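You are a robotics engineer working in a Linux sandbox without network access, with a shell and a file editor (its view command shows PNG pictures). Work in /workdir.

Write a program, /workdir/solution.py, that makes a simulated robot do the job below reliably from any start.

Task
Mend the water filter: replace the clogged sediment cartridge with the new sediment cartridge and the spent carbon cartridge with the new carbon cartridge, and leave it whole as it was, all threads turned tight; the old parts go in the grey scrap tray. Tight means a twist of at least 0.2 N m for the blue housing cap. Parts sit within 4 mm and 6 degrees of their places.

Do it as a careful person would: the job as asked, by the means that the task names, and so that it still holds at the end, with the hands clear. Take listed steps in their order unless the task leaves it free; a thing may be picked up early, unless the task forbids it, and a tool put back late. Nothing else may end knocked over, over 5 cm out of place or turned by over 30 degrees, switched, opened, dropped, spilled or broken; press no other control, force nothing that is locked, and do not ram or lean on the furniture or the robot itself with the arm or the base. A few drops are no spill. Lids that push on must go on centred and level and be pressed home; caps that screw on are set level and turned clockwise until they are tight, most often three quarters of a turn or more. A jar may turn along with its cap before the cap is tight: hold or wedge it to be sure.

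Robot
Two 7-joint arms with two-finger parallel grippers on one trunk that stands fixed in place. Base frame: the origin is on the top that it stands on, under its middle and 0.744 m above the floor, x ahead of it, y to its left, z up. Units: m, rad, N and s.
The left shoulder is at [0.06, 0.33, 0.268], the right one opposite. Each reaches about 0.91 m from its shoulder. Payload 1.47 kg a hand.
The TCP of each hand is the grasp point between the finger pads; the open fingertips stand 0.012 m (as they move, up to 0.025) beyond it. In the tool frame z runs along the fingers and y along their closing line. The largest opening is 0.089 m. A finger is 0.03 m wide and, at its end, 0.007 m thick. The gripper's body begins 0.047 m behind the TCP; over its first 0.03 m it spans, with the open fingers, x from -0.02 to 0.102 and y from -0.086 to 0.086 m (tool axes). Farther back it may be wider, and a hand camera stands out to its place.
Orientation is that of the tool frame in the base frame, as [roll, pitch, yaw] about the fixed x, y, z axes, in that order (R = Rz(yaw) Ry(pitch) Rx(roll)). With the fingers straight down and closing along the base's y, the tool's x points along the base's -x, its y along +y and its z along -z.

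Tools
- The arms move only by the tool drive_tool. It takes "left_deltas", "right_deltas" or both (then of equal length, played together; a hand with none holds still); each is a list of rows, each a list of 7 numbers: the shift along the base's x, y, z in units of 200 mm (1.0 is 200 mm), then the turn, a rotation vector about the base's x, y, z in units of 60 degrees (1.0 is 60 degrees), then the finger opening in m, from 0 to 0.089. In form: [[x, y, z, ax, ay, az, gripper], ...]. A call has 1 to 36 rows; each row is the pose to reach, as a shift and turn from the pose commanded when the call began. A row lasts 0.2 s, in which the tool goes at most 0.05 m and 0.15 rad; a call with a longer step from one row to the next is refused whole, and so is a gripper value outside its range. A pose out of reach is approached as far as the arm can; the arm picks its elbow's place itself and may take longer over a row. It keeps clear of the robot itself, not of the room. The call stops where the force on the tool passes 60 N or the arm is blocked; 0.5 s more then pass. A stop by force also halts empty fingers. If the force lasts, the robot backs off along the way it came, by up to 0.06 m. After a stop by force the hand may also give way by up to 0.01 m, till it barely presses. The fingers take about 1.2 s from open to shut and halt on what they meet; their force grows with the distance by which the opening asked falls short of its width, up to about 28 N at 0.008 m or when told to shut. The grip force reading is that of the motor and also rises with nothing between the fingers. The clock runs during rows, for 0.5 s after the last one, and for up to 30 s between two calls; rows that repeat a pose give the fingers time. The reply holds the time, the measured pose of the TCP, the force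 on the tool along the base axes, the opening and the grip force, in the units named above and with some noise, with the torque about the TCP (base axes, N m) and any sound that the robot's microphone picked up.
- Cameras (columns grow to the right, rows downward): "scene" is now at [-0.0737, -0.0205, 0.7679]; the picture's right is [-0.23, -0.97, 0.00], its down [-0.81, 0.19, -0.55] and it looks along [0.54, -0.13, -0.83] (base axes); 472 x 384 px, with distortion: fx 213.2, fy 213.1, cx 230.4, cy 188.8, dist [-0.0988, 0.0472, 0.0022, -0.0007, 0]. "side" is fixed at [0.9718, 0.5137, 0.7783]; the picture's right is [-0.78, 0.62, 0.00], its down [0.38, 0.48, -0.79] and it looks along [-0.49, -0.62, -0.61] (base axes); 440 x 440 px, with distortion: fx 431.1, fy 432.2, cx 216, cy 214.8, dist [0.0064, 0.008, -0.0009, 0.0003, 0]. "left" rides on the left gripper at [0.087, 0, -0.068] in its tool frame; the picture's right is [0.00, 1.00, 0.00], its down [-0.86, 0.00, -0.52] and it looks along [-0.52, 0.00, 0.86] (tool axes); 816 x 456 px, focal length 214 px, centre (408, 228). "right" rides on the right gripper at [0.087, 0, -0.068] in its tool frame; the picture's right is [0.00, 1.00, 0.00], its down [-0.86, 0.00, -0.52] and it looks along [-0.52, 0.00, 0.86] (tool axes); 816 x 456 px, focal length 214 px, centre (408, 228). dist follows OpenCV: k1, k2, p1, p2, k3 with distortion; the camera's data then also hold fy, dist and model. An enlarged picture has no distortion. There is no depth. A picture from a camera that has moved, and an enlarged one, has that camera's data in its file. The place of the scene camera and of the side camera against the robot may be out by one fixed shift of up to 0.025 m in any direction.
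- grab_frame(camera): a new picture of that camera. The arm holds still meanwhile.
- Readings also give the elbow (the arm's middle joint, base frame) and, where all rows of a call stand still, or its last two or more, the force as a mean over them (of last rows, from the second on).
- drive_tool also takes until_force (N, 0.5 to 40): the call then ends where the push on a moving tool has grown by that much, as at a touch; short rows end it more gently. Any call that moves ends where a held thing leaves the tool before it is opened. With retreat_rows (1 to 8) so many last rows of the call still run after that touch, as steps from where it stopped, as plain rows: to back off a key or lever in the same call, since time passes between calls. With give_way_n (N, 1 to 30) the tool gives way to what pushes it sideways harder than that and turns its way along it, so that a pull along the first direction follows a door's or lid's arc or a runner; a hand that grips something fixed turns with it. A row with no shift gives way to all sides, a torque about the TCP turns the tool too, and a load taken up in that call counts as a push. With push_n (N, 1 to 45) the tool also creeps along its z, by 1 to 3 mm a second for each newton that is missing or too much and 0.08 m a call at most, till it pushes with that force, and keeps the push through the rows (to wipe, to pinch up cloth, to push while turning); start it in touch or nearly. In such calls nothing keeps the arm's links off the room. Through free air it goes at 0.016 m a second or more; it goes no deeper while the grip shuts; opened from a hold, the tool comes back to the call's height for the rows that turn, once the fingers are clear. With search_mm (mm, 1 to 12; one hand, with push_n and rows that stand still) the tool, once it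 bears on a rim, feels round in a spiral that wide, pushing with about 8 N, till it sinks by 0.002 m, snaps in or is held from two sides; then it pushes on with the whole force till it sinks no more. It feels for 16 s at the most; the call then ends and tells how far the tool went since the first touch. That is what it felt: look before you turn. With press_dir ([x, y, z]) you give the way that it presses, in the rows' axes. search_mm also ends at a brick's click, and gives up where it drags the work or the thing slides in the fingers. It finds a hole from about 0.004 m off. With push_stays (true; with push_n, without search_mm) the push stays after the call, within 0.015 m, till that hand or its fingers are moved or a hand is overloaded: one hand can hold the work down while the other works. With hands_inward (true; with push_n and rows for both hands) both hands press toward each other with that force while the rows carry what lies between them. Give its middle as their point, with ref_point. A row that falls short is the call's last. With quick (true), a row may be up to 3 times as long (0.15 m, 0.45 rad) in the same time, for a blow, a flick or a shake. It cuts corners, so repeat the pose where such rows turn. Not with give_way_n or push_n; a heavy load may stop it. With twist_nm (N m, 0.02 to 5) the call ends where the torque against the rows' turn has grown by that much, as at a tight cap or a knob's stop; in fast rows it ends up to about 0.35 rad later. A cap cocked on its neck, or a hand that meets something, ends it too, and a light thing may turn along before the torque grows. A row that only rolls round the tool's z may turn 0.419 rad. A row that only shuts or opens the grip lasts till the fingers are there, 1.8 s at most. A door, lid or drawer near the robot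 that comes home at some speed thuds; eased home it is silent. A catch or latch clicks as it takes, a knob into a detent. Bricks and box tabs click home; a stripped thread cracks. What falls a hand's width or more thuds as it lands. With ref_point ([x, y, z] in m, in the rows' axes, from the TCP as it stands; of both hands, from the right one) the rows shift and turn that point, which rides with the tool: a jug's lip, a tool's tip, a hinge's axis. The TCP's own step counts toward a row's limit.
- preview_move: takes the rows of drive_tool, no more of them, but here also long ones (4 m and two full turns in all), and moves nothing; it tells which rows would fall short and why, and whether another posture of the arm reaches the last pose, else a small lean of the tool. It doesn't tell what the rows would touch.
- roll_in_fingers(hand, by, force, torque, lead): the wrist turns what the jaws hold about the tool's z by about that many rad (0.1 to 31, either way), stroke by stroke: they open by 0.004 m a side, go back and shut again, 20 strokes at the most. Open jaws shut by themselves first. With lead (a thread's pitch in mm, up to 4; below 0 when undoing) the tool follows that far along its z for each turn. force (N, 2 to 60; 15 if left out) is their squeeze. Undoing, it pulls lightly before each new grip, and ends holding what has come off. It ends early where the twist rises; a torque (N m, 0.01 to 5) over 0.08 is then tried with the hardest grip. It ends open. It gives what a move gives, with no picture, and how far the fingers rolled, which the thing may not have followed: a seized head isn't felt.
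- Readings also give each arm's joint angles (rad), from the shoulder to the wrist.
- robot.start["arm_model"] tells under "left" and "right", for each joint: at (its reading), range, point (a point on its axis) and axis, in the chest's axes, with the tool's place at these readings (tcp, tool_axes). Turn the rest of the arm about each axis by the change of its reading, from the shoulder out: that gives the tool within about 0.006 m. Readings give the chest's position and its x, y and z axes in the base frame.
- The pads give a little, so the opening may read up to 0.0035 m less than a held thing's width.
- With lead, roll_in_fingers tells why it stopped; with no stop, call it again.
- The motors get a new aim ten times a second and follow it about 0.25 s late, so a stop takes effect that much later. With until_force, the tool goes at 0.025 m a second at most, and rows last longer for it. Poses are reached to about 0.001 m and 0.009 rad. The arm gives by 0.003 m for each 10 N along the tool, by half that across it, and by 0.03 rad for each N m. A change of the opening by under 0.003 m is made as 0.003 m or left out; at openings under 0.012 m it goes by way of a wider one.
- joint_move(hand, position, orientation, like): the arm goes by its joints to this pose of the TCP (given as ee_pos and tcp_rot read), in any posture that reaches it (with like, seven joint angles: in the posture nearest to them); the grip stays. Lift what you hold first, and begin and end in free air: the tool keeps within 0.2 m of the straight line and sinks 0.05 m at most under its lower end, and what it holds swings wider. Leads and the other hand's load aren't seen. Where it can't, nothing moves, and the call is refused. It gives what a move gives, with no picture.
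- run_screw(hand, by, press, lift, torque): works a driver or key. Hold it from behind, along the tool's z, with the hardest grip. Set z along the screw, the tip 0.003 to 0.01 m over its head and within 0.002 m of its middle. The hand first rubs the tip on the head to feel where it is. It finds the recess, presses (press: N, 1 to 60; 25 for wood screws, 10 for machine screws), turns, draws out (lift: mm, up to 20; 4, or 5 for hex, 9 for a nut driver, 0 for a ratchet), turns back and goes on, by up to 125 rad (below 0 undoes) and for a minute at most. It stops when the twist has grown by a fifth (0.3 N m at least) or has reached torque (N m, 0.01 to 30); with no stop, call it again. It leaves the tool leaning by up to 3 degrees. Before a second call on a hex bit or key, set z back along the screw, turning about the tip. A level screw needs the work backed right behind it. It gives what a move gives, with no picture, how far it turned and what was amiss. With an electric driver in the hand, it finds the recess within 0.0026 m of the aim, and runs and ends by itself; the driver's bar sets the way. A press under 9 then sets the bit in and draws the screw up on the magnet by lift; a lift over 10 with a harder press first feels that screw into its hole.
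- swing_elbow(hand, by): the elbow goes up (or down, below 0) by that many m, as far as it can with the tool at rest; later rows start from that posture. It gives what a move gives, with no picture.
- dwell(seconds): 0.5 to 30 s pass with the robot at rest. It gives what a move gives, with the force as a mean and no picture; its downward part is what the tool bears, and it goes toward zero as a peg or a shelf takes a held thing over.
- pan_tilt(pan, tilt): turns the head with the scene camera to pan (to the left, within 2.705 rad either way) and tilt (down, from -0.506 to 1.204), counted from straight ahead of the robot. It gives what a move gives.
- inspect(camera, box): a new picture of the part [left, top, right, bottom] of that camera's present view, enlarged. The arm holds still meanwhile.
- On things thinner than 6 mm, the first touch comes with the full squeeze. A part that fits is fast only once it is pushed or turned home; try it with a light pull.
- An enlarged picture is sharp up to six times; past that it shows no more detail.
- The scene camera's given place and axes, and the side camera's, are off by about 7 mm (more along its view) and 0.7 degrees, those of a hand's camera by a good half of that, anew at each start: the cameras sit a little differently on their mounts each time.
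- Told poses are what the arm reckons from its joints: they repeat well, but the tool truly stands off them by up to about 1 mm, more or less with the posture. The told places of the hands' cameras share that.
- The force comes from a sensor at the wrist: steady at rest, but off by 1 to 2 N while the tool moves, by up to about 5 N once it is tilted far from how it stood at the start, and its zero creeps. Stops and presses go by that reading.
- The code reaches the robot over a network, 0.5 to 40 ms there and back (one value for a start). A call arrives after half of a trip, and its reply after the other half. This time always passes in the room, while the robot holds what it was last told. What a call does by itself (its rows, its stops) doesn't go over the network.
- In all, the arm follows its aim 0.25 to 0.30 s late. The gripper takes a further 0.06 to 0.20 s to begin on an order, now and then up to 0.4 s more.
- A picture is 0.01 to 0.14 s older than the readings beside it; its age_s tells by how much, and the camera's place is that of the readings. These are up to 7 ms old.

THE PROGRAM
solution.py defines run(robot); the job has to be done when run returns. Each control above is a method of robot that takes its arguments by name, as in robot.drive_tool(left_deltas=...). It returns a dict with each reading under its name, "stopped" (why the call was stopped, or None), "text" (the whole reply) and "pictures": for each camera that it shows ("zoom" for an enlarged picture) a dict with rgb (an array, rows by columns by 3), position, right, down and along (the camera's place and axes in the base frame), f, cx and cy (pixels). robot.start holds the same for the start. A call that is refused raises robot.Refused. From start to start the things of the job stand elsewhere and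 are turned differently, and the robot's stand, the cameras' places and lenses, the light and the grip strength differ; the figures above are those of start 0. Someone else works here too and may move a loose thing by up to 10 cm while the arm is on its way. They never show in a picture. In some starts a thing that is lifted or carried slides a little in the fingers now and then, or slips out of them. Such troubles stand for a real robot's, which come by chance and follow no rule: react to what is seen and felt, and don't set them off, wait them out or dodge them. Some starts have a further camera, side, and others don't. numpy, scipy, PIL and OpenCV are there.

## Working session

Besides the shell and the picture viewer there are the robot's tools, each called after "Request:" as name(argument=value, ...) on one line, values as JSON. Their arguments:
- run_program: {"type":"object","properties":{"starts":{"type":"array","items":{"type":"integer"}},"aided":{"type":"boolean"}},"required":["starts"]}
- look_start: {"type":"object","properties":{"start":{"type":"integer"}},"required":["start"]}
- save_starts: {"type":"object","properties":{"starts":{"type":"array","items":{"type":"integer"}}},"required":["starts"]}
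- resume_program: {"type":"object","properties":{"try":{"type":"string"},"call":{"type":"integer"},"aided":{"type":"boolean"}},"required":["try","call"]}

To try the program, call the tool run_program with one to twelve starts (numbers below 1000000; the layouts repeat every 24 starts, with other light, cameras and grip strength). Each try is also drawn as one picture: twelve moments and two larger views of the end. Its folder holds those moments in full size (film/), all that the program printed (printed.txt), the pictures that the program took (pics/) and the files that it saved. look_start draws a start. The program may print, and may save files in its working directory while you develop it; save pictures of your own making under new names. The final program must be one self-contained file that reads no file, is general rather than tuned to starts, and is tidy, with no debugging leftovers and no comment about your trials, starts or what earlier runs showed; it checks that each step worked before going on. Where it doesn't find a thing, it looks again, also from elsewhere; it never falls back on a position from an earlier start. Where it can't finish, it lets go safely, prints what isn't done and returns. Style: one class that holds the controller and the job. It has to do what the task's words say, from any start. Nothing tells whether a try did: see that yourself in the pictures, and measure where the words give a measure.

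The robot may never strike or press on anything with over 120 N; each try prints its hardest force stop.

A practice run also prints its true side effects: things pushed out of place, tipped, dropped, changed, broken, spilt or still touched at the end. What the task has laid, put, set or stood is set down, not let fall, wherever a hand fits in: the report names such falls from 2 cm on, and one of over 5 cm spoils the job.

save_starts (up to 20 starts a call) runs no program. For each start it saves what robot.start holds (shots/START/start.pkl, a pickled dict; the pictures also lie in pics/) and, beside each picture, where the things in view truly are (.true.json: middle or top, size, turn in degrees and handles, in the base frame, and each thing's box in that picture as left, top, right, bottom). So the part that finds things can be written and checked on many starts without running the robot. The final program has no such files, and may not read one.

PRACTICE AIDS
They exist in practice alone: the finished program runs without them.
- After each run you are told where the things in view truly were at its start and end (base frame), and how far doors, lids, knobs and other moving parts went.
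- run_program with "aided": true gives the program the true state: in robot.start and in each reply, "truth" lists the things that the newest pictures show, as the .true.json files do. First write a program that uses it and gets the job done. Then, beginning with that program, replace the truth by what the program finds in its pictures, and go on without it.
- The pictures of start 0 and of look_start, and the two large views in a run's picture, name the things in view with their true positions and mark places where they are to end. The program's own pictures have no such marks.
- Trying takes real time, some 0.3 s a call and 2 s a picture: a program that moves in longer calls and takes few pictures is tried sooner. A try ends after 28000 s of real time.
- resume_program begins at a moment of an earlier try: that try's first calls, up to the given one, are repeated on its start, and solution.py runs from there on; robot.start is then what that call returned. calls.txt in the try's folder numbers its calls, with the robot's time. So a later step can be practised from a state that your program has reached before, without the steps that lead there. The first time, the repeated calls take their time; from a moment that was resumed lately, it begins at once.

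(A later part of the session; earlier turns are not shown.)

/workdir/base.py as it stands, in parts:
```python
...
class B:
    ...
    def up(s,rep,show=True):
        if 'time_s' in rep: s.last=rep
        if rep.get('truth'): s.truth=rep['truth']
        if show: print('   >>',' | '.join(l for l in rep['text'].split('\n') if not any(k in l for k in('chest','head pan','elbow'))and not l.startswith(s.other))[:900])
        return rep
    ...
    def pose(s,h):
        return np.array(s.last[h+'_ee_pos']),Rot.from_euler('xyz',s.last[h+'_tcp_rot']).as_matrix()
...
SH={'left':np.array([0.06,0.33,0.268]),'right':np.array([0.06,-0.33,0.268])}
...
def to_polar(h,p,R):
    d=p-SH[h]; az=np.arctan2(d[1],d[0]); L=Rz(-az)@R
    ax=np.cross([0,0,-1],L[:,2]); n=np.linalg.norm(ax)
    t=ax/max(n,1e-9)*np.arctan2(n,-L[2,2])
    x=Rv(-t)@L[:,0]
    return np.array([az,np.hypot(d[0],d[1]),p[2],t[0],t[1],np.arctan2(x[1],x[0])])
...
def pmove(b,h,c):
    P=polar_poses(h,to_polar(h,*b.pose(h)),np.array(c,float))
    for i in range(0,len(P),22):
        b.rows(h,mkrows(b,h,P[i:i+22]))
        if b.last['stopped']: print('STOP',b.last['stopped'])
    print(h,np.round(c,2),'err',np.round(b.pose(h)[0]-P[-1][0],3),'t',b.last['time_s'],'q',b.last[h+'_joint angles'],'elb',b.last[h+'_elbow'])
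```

```bash
cd /workdir; df -h . | tail -1; free -g | head -2; grep -o "stop=stopped[^[]*" runs/005_start22/printed.txt | head -1
cat > exp6.py <<'E'
def run(robot):
    b=B(robot); V=[]
    def rec(tag,h,pic,rep):
        d={k:v for k,v in pic.items() if k!='rgb'}; d['png']=cv2.imencode('.png',pic['rgb'])[1]
        V.append(dict(tag=tag,hand=h,pic=d,state={k:v for k,v in b.last.items() if k not in('pictures','text','truth')},truth=rep.get('truth')))
        for t in rep.get('truth') or []:
            if 'cap' not in t['name']: T[t['name']]=t
    T={}
    def shot(tag,h,at=None,rad=0.1):
        r=robot.grab_frame(camera=h); p=r['pictures'][h]; rec(tag,h,p,r)
        if at is not None:
            d=at-p['position']; z=d@p['along']; u=p['cx']+p['f']*(d@p['right'])/z; v=p['cy']+p['f']*(d@p['down'])/z; k=p['f']*rad/z
            r=robot.inspect(camera=h,box=[int(max(0,u-k)),int(max(0,v-k)),int(min(816,u+k)),int(min(456,v+k))]); rec(tag+'_zoom',h,r['pictures']['zoom'],r)
    for h in SH: rec('survey',h,robot.start['pictures'][h],robot.start)
    def mir(h,c): return np.array(c)*([1]*6 if h=='right' else [-1,1,1,-1,1,-1])
    REST=[-1.2,0.3,0.38,0,0,0]
    S=[[-0.4,0.3,0.38,0,-0.45,0],[-0.2,0.56,0.38,0,-0.3,0],[0.4,0.58,0.38,0,-0.45,0],[0.85,0.33,0.38,0,0,0]]
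    def caps(h):
        c=np.array(T['spent carbon cartridge']['centre']); d=c-SH[h]; az=np.arctan2(d[1],d[0]); r=np.hypot(d[0],d[1])
        if r>0.70: return
        r=min(r,0.62)
        for k in ([az-0.06/r,r,0.29,0,0,-2.0],[az,r,0.31,0,0,0],[az+0.06/r,r,0.29,0,0,2.0],[az,r-0.08,0.27,0,-0.45,2.3]):
            pmove(b,h,k); shot('caps',h)
    pmove(b,'right',REST)
    for c in S[::-1]:
        pmove(b,'left',mir('left',c)); shot('survey','left')
    caps('left'); c=to_polar('left',*b.pose('left')); c[2]=0.38; c[1]=min(c[1],0.5); pmove(b,'left',c)
    pmove(b,'left',mir('left',REST))
    r=robot.grab_frame(camera='scene'); rec('scene','scene',r['pictures']['scene'],r)
    for c in S:
        pmove(b,'right',c); shot('survey','right')
    pmove(b,'right',[0.3,0.45,0.38,0,0,0])
    caps('right')
    for n in ('new sediment cartridge','new carbon cartridge'):
        c=np.array(T[n]['centre']); d=c-SH['right']; az=np.arctan2(d[1],d[0]); r=np.clip(np.hypot(d[0],d[1]),0.2,0.63)
        for psi in (0.8,-0.8):
            pmove(b,'right',[min(az,1.0),r,0.29,0,0,psi]); shot(n[4:7],'right',c)
    pickle.dump((V,T),open('data.pkl','wb'))
E
cat base.py exp6.py > solution.py; sed -i "s/^    print(h,np.round(c,2),'err'/    if 0: print(h,np.round(c,2),'err'/" solution.py
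```

```text
/dev/vda        252G  1.6G   80G   2% /
               total        used        free      shared  buff/cache   available
Mem:               3           0           3           0           0           3
stop=stopped in row 3 (right hand): the force on the tool changed by as much as was asked; the commanded pose now lies on the row's line, as far along as the tool got  
```

Request:
run_program(starts=[0,1,2,3,7,10,11,12,14,19,23,63], aided=true)

```text
start 0: the program ran to its end; ended at 77 s after 51 calls; force stops 0; side effects: none; picture: runs/009_start0/film.png
truly, at the start (base frame, m): three stage water filter middle [0.454, -0.224, 0.057], turned 2.0 degrees; new sediment cartridge middle [0.141, -0.199, 0.066], turned 45.0 degrees; new carbon cartridge middle [0.182, -0.122, 0.066], turned 56.0 degrees; resin cartridge middle [0.533, -0.233, 0.087], turned 2.0 degrees; blue housing cap middle [0.364, -0.238, 0.141], turned 2.0 degrees; blue housing cap middle [0.449, -0.236, 0.141], turned 2.0 degrees; blue housing cap middle [0.533, -0.233, 0.141], turned 2.0 degrees; clogged sediment cartridge middle [0.364, -0.238, 0.087], turned 2.0 degrees; spent carbon cartridge middle [0.449, -0.236, 0.087], turned 2.0 degrees; filter scrap top [0.763, -0.177, 0.0], turned -9.0 degrees; water filter leaflet middle [0.505, 0.115, 0.072], turned 51.0 degrees; cartridge board middle [0.204, -0.217, 0.001], turned 1.0 degrees
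truly, at the end (base frame, m): three stage water filter middle [0.454, -0.224, 0.057], turned 2.0 degrees; new sediment cartridge middle [0.141, -0.199, 0.066], turned 45.0 degrees; new carbon cartridge middle [0.182, -0.122, 0.066], turned 56.0 degrees; resin cartridge middle [0.533, -0.233, 0.087], turned 2.0 degrees; blue housing cap middle [0.364, -0.238, 0.141], turned 2.0 degrees; blue housing cap middle [0.449, -0.236, 0.141], turned 2.0 degrees; blue housing cap middle [0.533, -0.233, 0.141], turned 2.0 degrees; clogged sediment cartridge middle [0.364, -0.238, 0.087], turned 2.0 degrees; spent carbon cartridge middle [0.449, -0.236, 0.087], turned 2.0 degrees; filter scrap top [0.763, -0.177, 0.0], turned -9.0 degrees; cartridge board middle [0.204, -0.217, 0.001], turned 1.0 degrees

start 1: the program ran to its end; ended at 79 s after 51 calls; force stops 0; side effects: none; picture: runs/009_start1/film.png
truly, at the start (base frame, m): three stage water filter middle [0.557, 0.001, 0.057], turned 104.0 degrees; new sediment cartridge middle [0.454, -0.44, 0.014], turned -7.0 degrees; new carbon cartridge middle [0.564, -0.341, 0.067], turned 157.0 degrees; resin cartridge middle [0.548, 0.088, 0.09], turned 104.0 degrees; blue housing cap middle [0.593, -0.092, 0.151], turned -123.0 degrees; blue housing cap middle [0.57, -0.002, 0.152], turned -19.0 degrees; blue housing cap middle [0.548, 0.088, 0.149], turned 104.0 degrees; clogged sediment cartridge middle [0.593, -0.092, 0.09], turned 104.0 degrees; spent carbon cartridge middle [0.57, -0.002, 0.09], turned 104.0 degrees; filter scrap top [0.535, 0.349, -0.006], turned 67.0 degrees; water filter leaflet middle [0.182, 0.001, 0.123], turned 90.0 degrees
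truly, at the end (base frame, m): three stage water filter middle [0.557, 0.001, 0.057], turned 104.0 degrees; new sediment cartridge middle [0.454, -0.44, 0.014], turned -7.0 degrees; new carbon cartridge middle [0.564, -0.341, 0.067], turned 157.0 degrees; resin cartridge middle [0.548, 0.088, 0.09], turned 104.0 degrees; blue housing cap middle [0.593, -0.092, 0.151], turned -123.0 degrees; blue housing cap middle [0.57, -0.002, 0.152], turned -19.0 degrees; blue housing cap middle [0.548, 0.088, 0.149], turned 104.0 degrees; clogged sediment cartridge middle [0.593, -0.092, 0.09], turned 104.0 degrees; spent carbon cartridge middle [0.57, -0.002, 0.09], turned 104.0 degrees; filter scrap top [0.535, 0.349, -0.006], turned 67.0 degrees; cartridge board middle [0.506, -0.286, -0.004], turned 83.0 degrees

start 2: the program ran to its end; ended at 82 s after 51 calls; force stops 0; side effects: none; picture: runs/009_start2/film.png
truly, at the start (base frame, m): three stage water filter middle [0.616, 0.029, 0.057], turned 85.0 degrees; new sediment cartridge middle [0.591, -0.412, 0.017], turned 1.0 degrees; new carbon cartridge middle [0.592, -0.155, 0.034], turned 173.0 degrees; resin cartridge middle [0.634, 0.108, 0.088], turned 85.0 degrees; blue housing cap middle [0.62, -0.065, 0.143], turned 85.0 degrees; blue housing cap middle [0.627, 0.022, 0.144], turned 166.0 degrees; blue housing cap middle [0.634, 0.108, 0.143], turned 85.0 degrees; clogged sediment cartridge middle [0.62, -0.065, 0.088], turned 85.0 degrees; spent carbon cartridge middle [0.627, 0.022, 0.088], turned 85.0 degrees; filter scrap top [0.545, 0.332, -0.001], turned 104.0 degrees; cartridge board middle [0.581, -0.278, 0.0], turned 93.0 degrees; water filter leaflet middle [0.181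, 0.042, 0.128], turned 87.0 degrees
truly, at the end (base frame, m): three stage water filter middle [0.616, 0.029, 0.057], turned 85.0 degrees; new sediment cartridge middle [0.591, -0.412, 0.017], turned 1.0 degrees; new carbon cartridge middle [0.592, -0.155, 0.034], turned 173.0 degrees; resin cartridge middle [0.634, 0.108, 0.088], turned 85.0 degrees; blue housing cap middle [0.62, -0.065, 0.143], turned 85.0 degrees; blue housing cap middle [0.627, 0.022, 0.144], turned 166.0 degrees; blue housing cap middle [0.634, 0.108, 0.143], turned 85.0 degrees; clogged sediment cartridge middle [0.62, -0.065, 0.088], turned 85.0 degrees; spent carbon cartridge middle [0.627, 0.022, 0.088], turned 85.0 degrees; filter scrap top [0.545, 0.332, -0.001], turned 104.0 degrees; cartridge board middle [0.581, -0.278, 0.0], turned 93.0 degrees

start 3: the program ran to its end; ended at 73 s after 50 calls; force stops 0; side effects: none; picture: runs/009_start3/film.png
truly, at the start (base frame, m): three stage water filter middle [0.584, -0.052, 0.061], turned 80.0 degrees; new sediment cartridge middle [0.575, -0.228, 0.063], turned 85.0 degrees; new carbon cartridge middle [0.645, -0.399, 0.07], turned 145.0 degrees; resin cartridge middle [0.611, 0.03, 0.093], turned 80.0 degrees; blue housing cap middle [0.579, -0.15, 0.151], turned 80.0 degrees; blue housing cap middle [0.595, -0.06, 0.153], turned -85.0 degrees; blue housing cap middle [0.611, 0.03, 0.151], turned 80.0 degrees; clogged sediment cartridge middle [0.579, -0.15, 0.093], turned 80.0 degrees; spent carbon cartridge middle [0.595, -0.06, 0.093], turned 80.0 degrees; filter scrap top [0.508, 0.239, -0.001], turned 100.0 degrees; water filter leaflet middle [0.195, -0.023, 0.128], turned 88.0 degrees
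truly, at the end (base frame, m): three stage water filter middle [0.584, -0.052, 0.061], turned 80.0 degrees; new sediment cartridge middle [0.575, -0.228, 0.063], turned 85.0 degrees; new carbon cartridge middle [0.645, -0.399, 0.07], turned 145.0 degrees; resin cartridge middle [0.611, 0.03, 0.093], turned 80.0 degrees; blue housing cap middle [0.579, -0.15, 0.151], turned 80.0 degrees; blue housing cap middle [0.595, -0.06, 0.153], turned -85.0 degrees; blue housing cap middle [0.611, 0.03, 0.151], turned 80.0 degrees; clogged sediment cartridge middle [0.579, -0.15, 0.093], turned 80.0 degrees; spent carbon cartridge middle [0.595, -0.06, 0.093], turned 80.0 degrees; filter scrap top [0.508, 0.239, -0.001], turned 100.0 degrees; cartridge board middle [0.564, -0.328, 0.0], turned 89.0 degrees

start 7: the program ran to its end; ended at 81 s after 51 calls; force stops 0; side effects: none; picture: runs/009_start7/film.png
truly, at the start (base frame, m): three stage water filter middle [0.598, 0.004, 0.058], turned 100.0 degrees; new sediment cartridge middle [0.397, -0.463, 0.018], turned 176.0 degrees; new carbon cartridge middle [0.51, -0.494, 0.018], turned 175.0 degrees; resin cartridge middle [0.595, 0.084, 0.088], turned 100.0 degrees; blue housing cap middle [0.624, -0.083, 0.142], turned 100.0 degrees; blue housing cap middle [0.61, 0.0, 0.143], turned -135.0 degrees; blue housing cap middle [0.595, 0.084, 0.142], turned 100.0 degrees; clogged sediment cartridge middle [0.624, -0.083, 0.088], turned 100.0 degrees; spent carbon cartridge middle [0.61, 0.0, 0.088], turned 100.0 degrees; filter scrap top [0.579, 0.29, 0.001], turned 91.0 degrees; water filter leaflet middle [0.175, 0.048, 0.129], turned 80.0 degrees; grey scrap tray middle [0.579, 0.29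, 0.015], turned 91.0 degrees
truly, at the end (base frame, m): three stage water filter middle [0.598, 0.004, 0.058], turned 100.0 degrees; new sediment cartridge middle [0.397, -0.463, 0.018], turned 176.0 degrees; new carbon cartridge middle [0.51, -0.494, 0.018], turned 175.0 degrees; resin cartridge middle [0.595, 0.084, 0.088], turned 100.0 degrees; blue housing cap middle [0.624, -0.083, 0.142], turned 100.0 degrees; blue housing cap middle [0.61, 0.0, 0.143], turned -135.0 degrees; blue housing cap middle [0.595, 0.084, 0.142], turned 100.0 degrees; clogged sediment cartridge middle [0.624, -0.083, 0.088], turned 100.0 degrees; spent carbon cartridge middle [0.61, 0.0, 0.088], turned 100.0 degrees; filter scrap top [0.579, 0.29, 0.001], turned 91.0 degrees; cartridge board middle [0.479, -0.32, 0.002], turned 85.0 degrees

start 10: the program ran to its end; ended at 79 s after 50 calls; force stops 0; side effects: none; picture: runs/009_start10/film.png
truly, at the start (base frame, m): three stage water filter middle [0.612, -0.057, 0.063], turned 112.0 degrees; new sediment cartridge middle [0.433, -0.393, 0.062], turned -124.0 degrees; new carbon cartridge middle [0.653, -0.23, 0.047], turned -143.0 degrees; resin cartridge middle [0.593, 0.023, 0.093], turned 112.0 degrees; blue housing cap middle [0.659, -0.139, 0.151], turned -130.0 degrees; blue housing cap middle [0.626, -0.058, 0.15], turned 168.0 degrees; blue housing cap middle [0.593, 0.023, 0.149], turned 112.0 degrees; clogged sediment cartridge middle [0.659, -0.14, 0.093], turned 112.0 degrees; spent carbon cartridge middle [0.626, -0.058, 0.093], turned 112.0 degrees; filter scrap top [0.496, 0.222, 0.003], turned 90.0 degrees; water filter leaflet middle [0.21, -0.068, 0.132], turned 92.0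 degrees; grey scrap tray middle [0.496, 0.222, 0.017], turned 90.0 degrees
truly, at the end (base frame, m): three stage water filter middle [0.612, -0.057, 0.063], turned 112.0 degrees; new sediment cartridge middle [0.433, -0.393, 0.062], turned -124.0 degrees; new carbon cartridge middle [0.653, -0.23, 0.047], turned -143.0 degrees; resin cartridge middle [0.593, 0.023, 0.093], turned 112.0 degrees; blue housing cap middle [0.659, -0.139, 0.151], turned -130.0 degrees; blue housing cap middle [0.626, -0.058, 0.15], turned 168.0 degrees; blue housing cap middle [0.593, 0.023, 0.149], turned 112.0 degrees; clogged sediment cartridge middle [0.659, -0.14, 0.093], turned 112.0 degrees; spent carbon cartridge middle [0.626, -0.058, 0.093], turned 112.0 degrees; filter scrap top [0.496, 0.222, 0.003], turned 90.0 degrees; cartridge board middle [0.571, -0.357, 0.004], turned 94.0 degrees

start 11: the program ran to its end; ended at 74 s after 51 calls; force stops 0; side effects: none; picture: runs/009_start11/film.png
truly, at the start (base frame, m): three stage water filter middle [0.6, 0.049, 0.061], turned 97.0 degrees; new sediment cartridge middle [0.552, -0.219, 0.07], turned 22.0 degrees; new carbon cartridge middle [0.501, -0.093, 0.06], turned -90.0 degrees; resin cartridge middle [0.603, 0.134, 0.093], turned 97.0 degrees; blue housing cap middle [0.623, -0.046, 0.152], turned -108.0 degrees; blue housing cap middle [0.613, 0.044, 0.151], turned 97.0 degrees; blue housing cap middle [0.603, 0.134, 0.151], turned 97.0 degrees; clogged sediment cartridge middle [0.623, -0.046, 0.093], turned 97.0 degrees; spent carbon cartridge middle [0.613, 0.044, 0.093], turned 97.0 degrees; filter scrap top [0.51, 0.321, 0.0], turned 107.0 degrees; water filter leaflet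 middle [0.179, -0.004, 0.129], turned 101.0 degrees; grey scrap tray middle [0.51, 0.321, 0.014], turned 107.0 degrees
truly, at the end (base frame, m): three stage water filter middle [0.6, 0.049, 0.061], turned 97.0 degrees; new sediment cartridge middle [0.552, -0.219, 0.07], turned 22.0 degrees; new carbon cartridge middle [0.501, -0.093, 0.06], turned -90.0 degrees; resin cartridge middle [0.603, 0.134, 0.093], turned 97.0 degrees; blue housing cap middle [0.623, -0.046, 0.152], turned -108.0 degrees; blue housing cap middle [0.613, 0.044, 0.151], turned 97.0 degrees; blue housing cap middle [0.603, 0.134, 0.151], turned 97.0 degrees; clogged sediment cartridge middle [0.623, -0.046, 0.093], turned 97.0 degrees; spent carbon cartridge middle [0.613, 0.044, 0.093], turned 97.0 degrees; filter scrap top [0.51, 0.321, 0.0], turned 107.0 degrees; cartridge board middle [0.568, -0.275, 0.001], turned 100.0 degrees; water filter leaflet middle [0.179, -0.004, 0.129], turned 101.0 degrees

start 12: the program ran to its end; ended at 79 s after 51 calls; force stops 0; side effects: none; picture: runs/009_start12/film.png
truly, at the start (base frame, m): three stage water filter middle [0.628, 0.024, 0.058], turned 77.0 degrees; new sediment cartridge middle [0.427, 0.055, 0.057], turned 99.0 degrees; new carbon cartridge middle [0.478, -0.451, 0.019], turned -5.0 degrees; resin cartridge middle [0.656, 0.098, 0.087], turned 77.0 degrees; blue housing cap middle [0.62, -0.066, 0.141], turned 77.0 degrees; blue housing cap middle [0.638, 0.016, 0.141], turned 77.0 degrees; blue housing cap middle [0.656, 0.098, 0.141], turned 77.0 degrees; clogged sediment cartridge middle [0.62, -0.066, 0.087], turned 77.0 degrees; spent carbon cartridge middle [0.638, 0.016, 0.087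], turned 77.0 degrees; filter scrap top [0.576, 0.298, 0.001], turned 90.0 degrees; water filter leaflet middle [0.178, 0.049, 0.13], turned 84.0 degrees; grey scrap tray middle [0.576, 0.298, 0.013], turned 90.0 degrees; cartridge board middle [0.502, -0.288, 0.002], turned 86.0 degrees
truly, at the end (base frame, m): three stage water filter middle [0.628, 0.024, 0.058], turned 77.0 degrees; new sediment cartridge middle [0.427, 0.055, 0.057], turned 99.0 degrees; new carbon cartridge middle [0.478, -0.451, 0.019], turned -5.0 degrees; resin cartridge middle [0.656, 0.098, 0.087], turned 77.0 degrees; blue housing cap middle [0.62, -0.066, 0.141], turned 77.0 degrees; blue housing cap middle [0.638, 0.016, 0.141], turned 77.0 degrees; blue housing cap middle [0.656, 0.098, 0.141], turned 77.0 degrees; clogged sediment cartridge middle [0.62, -0.066, 0.087], turned 77.0 degrees; spent carbon cartridge middle [0.638, 0.016, 0.087], turned 77.0 degrees; filter scrap top [0.576, 0.298, 0.001], turned 90.0 degrees; cartridge board middle [0.502, -0.288, 0.002], turned 86.0 degrees

start 14: the program ran to its end; ended at 79 s after 51 calls; force stops 0; side effects: none; picture: runs/009_start14/film.png
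truly, at the start (base frame, m): three stage water filter middle [0.568, -0.012, 0.061], turned 106.0 degrees; new sediment cartridge middle [0.437, -0.388, 0.07], turned 139.0 degrees; new carbon cartridge middle [0.679, -0.237, 0.021], turned -75.0 degrees; resin cartridge middle [0.558, 0.068, 0.091], turned 106.0 degrees; blue housing cap middle [0.604, -0.097, 0.145], turned 145.0 degrees; blue housing cap middle [0.581, -0.014, 0.146], turned -110.0 degrees; blue housing cap middle [0.558, 0.068, 0.145], turned 106.0 degrees; clogged sediment cartridge middle [0.604, -0.097, 0.091], turned 106.0 degrees; spent carbon cartridge middle [0.581, -0.014, 0.091], turned 106.0 degrees; filter scrap top [0.512, 0.272, 0.003], turned 92.0 degrees; water filter leaflet middle [0.196, 0.021, 0.132], turned 92.0 degrees; cartridge board middle [0.519, -0.34, 0.004], turned 104.0 degrees; grey scrap tray middle [0.512, 0.272, 0.016], turned 92.0 degrees
truly, at the end (base frame, m): three stage water filter middle [0.568, -0.012, 0.061], turned 106.0 degrees; new sediment cartridge middle [0.437, -0.388, 0.07], turned 139.0 degrees; new carbon cartridge middle [0.679, -0.237, 0.021], turned -75.0 degrees; resin cartridge middle [0.558, 0.068, 0.091], turned 106.0 degrees; blue housing cap middle [0.604, -0.097, 0.145], turned 145.0 degrees; blue housing cap middle [0.581, -0.014, 0.146], turned -110.0 degrees; blue housing cap middle [0.558, 0.068, 0.145], turned 106.0 degrees; clogged sediment cartridge middle [0.604, -0.097, 0.091], turned 106.0 degrees; spent carbon cartridge middle [0.581, -0.014, 0.091], turned 106.0 degrees; filter scrap top [0.512, 0.272, 0.003], turned 92.0 degrees; cartridge board middle [0.519, -0.34, 0.004], turned 104.0 degrees

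start 19: the program ran to its end; ended at 61 s after 42 calls; force stops 0; side effects: none; picture: runs/009_start19/film.png
truly, at the start (base frame, m): three stage water filter middle [0.631, 0.064, 0.06], turned 98.0 degrees; new sediment cartridge middle [0.598, -0.368, 0.021], turned 178.0 degrees; new carbon cartridge middle [0.348, -0.249, 0.021], turned -89.0 degrees; resin cartridge middle [0.632, 0.142, 0.089], turned 98.0 degrees; blue housing cap middle [0.655, -0.023, 0.143], turned 141.0 degrees; blue housing cap middle [0.643, 0.06, 0.143], turned -150.0 degrees; blue housing cap middle [0.632, 0.142, 0.142], turned 98.0 degrees; clogged sediment cartridge middle [0.655, -0.023, 0.089], turned 98.0 degrees; spent carbon cartridge middle [0.643, 0.06, 0.089], turned 98.0 degrees; filter scrap top [0.559, 0.359, 0.004], turned 81.0 degrees; grey scrap tray middle [0.559, 0.359, 0.018], turned 81.0 degrees; water filter leaflet middle [0.21, 0.083, 0.132], turned 85.0 degrees; cartridge board middle [0.551, -0.208, 0.005], turned 90.0 degrees
truly, at the end (base frame, m): three stage water filter middle [0.631, 0.064, 0.06], turned 98.0 degrees; new sediment cartridge middle [0.598, -0.368, 0.021], turned 178.0 degrees; new carbon cartridge middle [0.348, -0.249, 0.021], turned -89.0 degrees; resin cartridge middle [0.632, 0.142, 0.089], turned 98.0 degrees; blue housing cap middle [0.655, -0.023, 0.143], turned 141.0 degrees; blue housing cap middle [0.643, 0.06, 0.143], turned -150.0 degrees; blue housing cap middle [0.632, 0.142, 0.142], turned 98.0 degrees; clogged sediment cartridge middle [0.655, -0.023, 0.089], turned 98.0 degrees; spent carbon cartridge middle [0.643, 0.06, 0.089], turned 98.0 degrees; filter scrap top [0.559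, 0.359, 0.004], turned 81.0 degrees; cartridge board middle [0.551, -0.208, 0.005], turned 90.0 degrees; water filter leaflet middle [0.21, 0.083, 0.132], turned 85.0 degrees

start 23: the program ran to its end; ended at 59 s after 42 calls; force stops 0; side effects: none; picture: runs/009_start23/film.png
truly, at the start (base frame, m): three stage water filter middle [0.543, -0.211, 0.058], turned -14.0 degrees; new sediment cartridge middle [0.073, -0.222, 0.018], turned 87.0 degrees; new carbon cartridge middle [0.218, -0.291, 0.067], turned -19.0 degrees; resin cartridge middle [0.62, -0.243, 0.09], turned -14.0 degrees; blue housing cap middle [0.448, -0.199, 0.149], turned -179.0 degrees; blue housing cap middle [0.534, -0.221, 0.146], turned -14.0 degrees; blue housing cap middle [0.62, -0.243, 0.146], turned -14.0 degrees; clogged sediment cartridge middle [0.448, -0.199, 0.09], turned -14.0 degrees; spent carbon cartridge middle [0.534, -0.221, 0.09], turned -14.0 degrees; filter scrap top [0.835, -0.157, -0.002], turned -5.0 degrees; water filter leaflet middle [0.472, 0.187, 0.127], turned 1.0 degrees
truly, at the end (base frame, m): three stage water filter middle [0.543, -0.211, 0.058], turned -14.0 degrees; new sediment cartridge middle [0.073, -0.222, 0.018], turned 87.0 degrees; new carbon cartridge middle [0.218, -0.291, 0.067], turned -19.0 degrees; resin cartridge middle [0.62, -0.243, 0.09], turned -14.0 degrees; blue housing cap middle [0.448, -0.199, 0.149], turned -179.0 degrees; blue housing cap middle [0.534, -0.221, 0.146], turned -14.0 degrees; blue housing cap middle [0.62, -0.243, 0.146], turned -14.0 degrees; clogged sediment cartridge middle [0.448, -0.199, 0.09], turned -14.0 degrees; spent carbon cartridge middle [0.534, -0.221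, 0.09], turned -14.0 degrees; filter scrap top [0.835, -0.157, -0.002], turned -5.0 degrees; cartridge board middle [0.236, -0.208, -0.001], turned -4.0 degrees

start 63: the program ran to its end; ended at 62 s after 42 calls; force stops 0; side effects: none; picture: runs/009_start63/film.png
truly, at the start (base frame, m): three stage water filter middle [0.51, -0.217, 0.056], turned 32.0 degrees; new sediment cartridge middle [0.045, -0.231, 0.015], turned 91.0 degrees; new carbon cartridge middle [0.257, -0.269, 0.065], turned -41.0 degrees; resin cartridge middle [0.586, -0.184, 0.087], turned 32.0 degrees; blue housing cap middle [0.437, -0.278, 0.142], turned 32.0 degrees; blue housing cap middle [0.512, -0.231, 0.142], turned 32.0 degrees; blue housing cap middle [0.586, -0.184, 0.142], turned 32.0 degrees; clogged sediment cartridge middle [0.437, -0.278, 0.087], turned 32.0 degrees; spent carbon cartridge middle [0.512, -0.231, 0.087], turned 32.0 degrees; filter scrap top [0.817, -0.143, -0.004], turned 11.0 degrees; cartridge board middle [0.201, -0.215, -0.003], turned 0.0 degrees; water filter leaflet middle [0.496, 0.209, 0.125], turned 12.0 degrees
truly, at the end (base frame, m): three stage water filter middle [0.51, -0.217, 0.056], turned 32.0 degrees; new sediment cartridge middle [0.045, -0.231, 0.015], turned 91.0 degrees; new carbon cartridge middle [0.257, -0.269, 0.065], turned -41.0 degrees; resin cartridge middle [0.586, -0.184, 0.087], turned 32.0 degrees; blue housing cap middle [0.437, -0.278, 0.142], turned 32.0 degrees; blue housing cap middle [0.512, -0.231, 0.142], turned 32.0 degrees; blue housing cap middle [0.586, -0.184, 0.142], turned 32.0 degrees; clogged sediment cartridge middle [0.437, -0.278, 0.087], turned 32.0 degrees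; spent carbon cartridge middle [0.512, -0.231, 0.087], turned 32.0 degrees; filter scrap top [0.817, -0.143, -0.004], turned 11.0 degrees; cartridge board middle [0.201, -0.215, -0.003], turned 0.0 degrees
```

```bash
cd /workdir; mkdir -p data; for d in runs/009_start*; do cp $d/data.pkl data/${d##*start}.pkl; grep -h STOP $d/printed.txt; done
cat > ds.py <<'E'
import pickle,cv2,numpy as np,glob
ALL=sorted(int(f[5:-4]) for f in glob.glob('data/*.pkl'))
def load(s):
    V,T=pickle.load(open(f'data/{s}.pkl','rb'))
    for v in V: v['pic']['rgb']=cv2.imdecode(v['pic'].pop('png'),1)
    return V,T
def tile(ims,cols,out,sc=1):
    ims=[cv2.resize(i,None,fx=sc,fy=sc,interpolation=cv2.INTER_AREA) for i in ims]
    ims=[np.dstack([i]*3) if i.ndim==2 else i for i in ims]
    H=max(i.shape[0] for i in ims); W=max(i.shape[1] for i in ims); o=[]
    for i in ims:
        c=np.zeros((H,W,3),np.uint8); c[:i.shape[0],:i.shape[1]]=i; o.append(c)
    while len(o)%cols: o.append(o[0]*0)
    cv2.imwrite(out,np.vstack([np.hstack(o[i:i+cols]) for i in range(0,len(o),cols)])[:,:,::-1])
E
python3 - <<'E'
from ds import *
V,T=load(1); tile([v['pic']['rgb'] for v in V if v['tag']=='survey'][2:]+[v['pic']['rgb'] for v in V if v['tag']=='caps'][4:],3,'v/a.png',0.7)
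ims=[]
for s in ALL:
    V,T=load(s); ims+=[v['pic']['rgb'][:,130:-130] for v in V if v['tag']=='sed_zoom'][:1]
tile(ims,4,'v/b.png',0.7)
E
```

```text
(no output)
```

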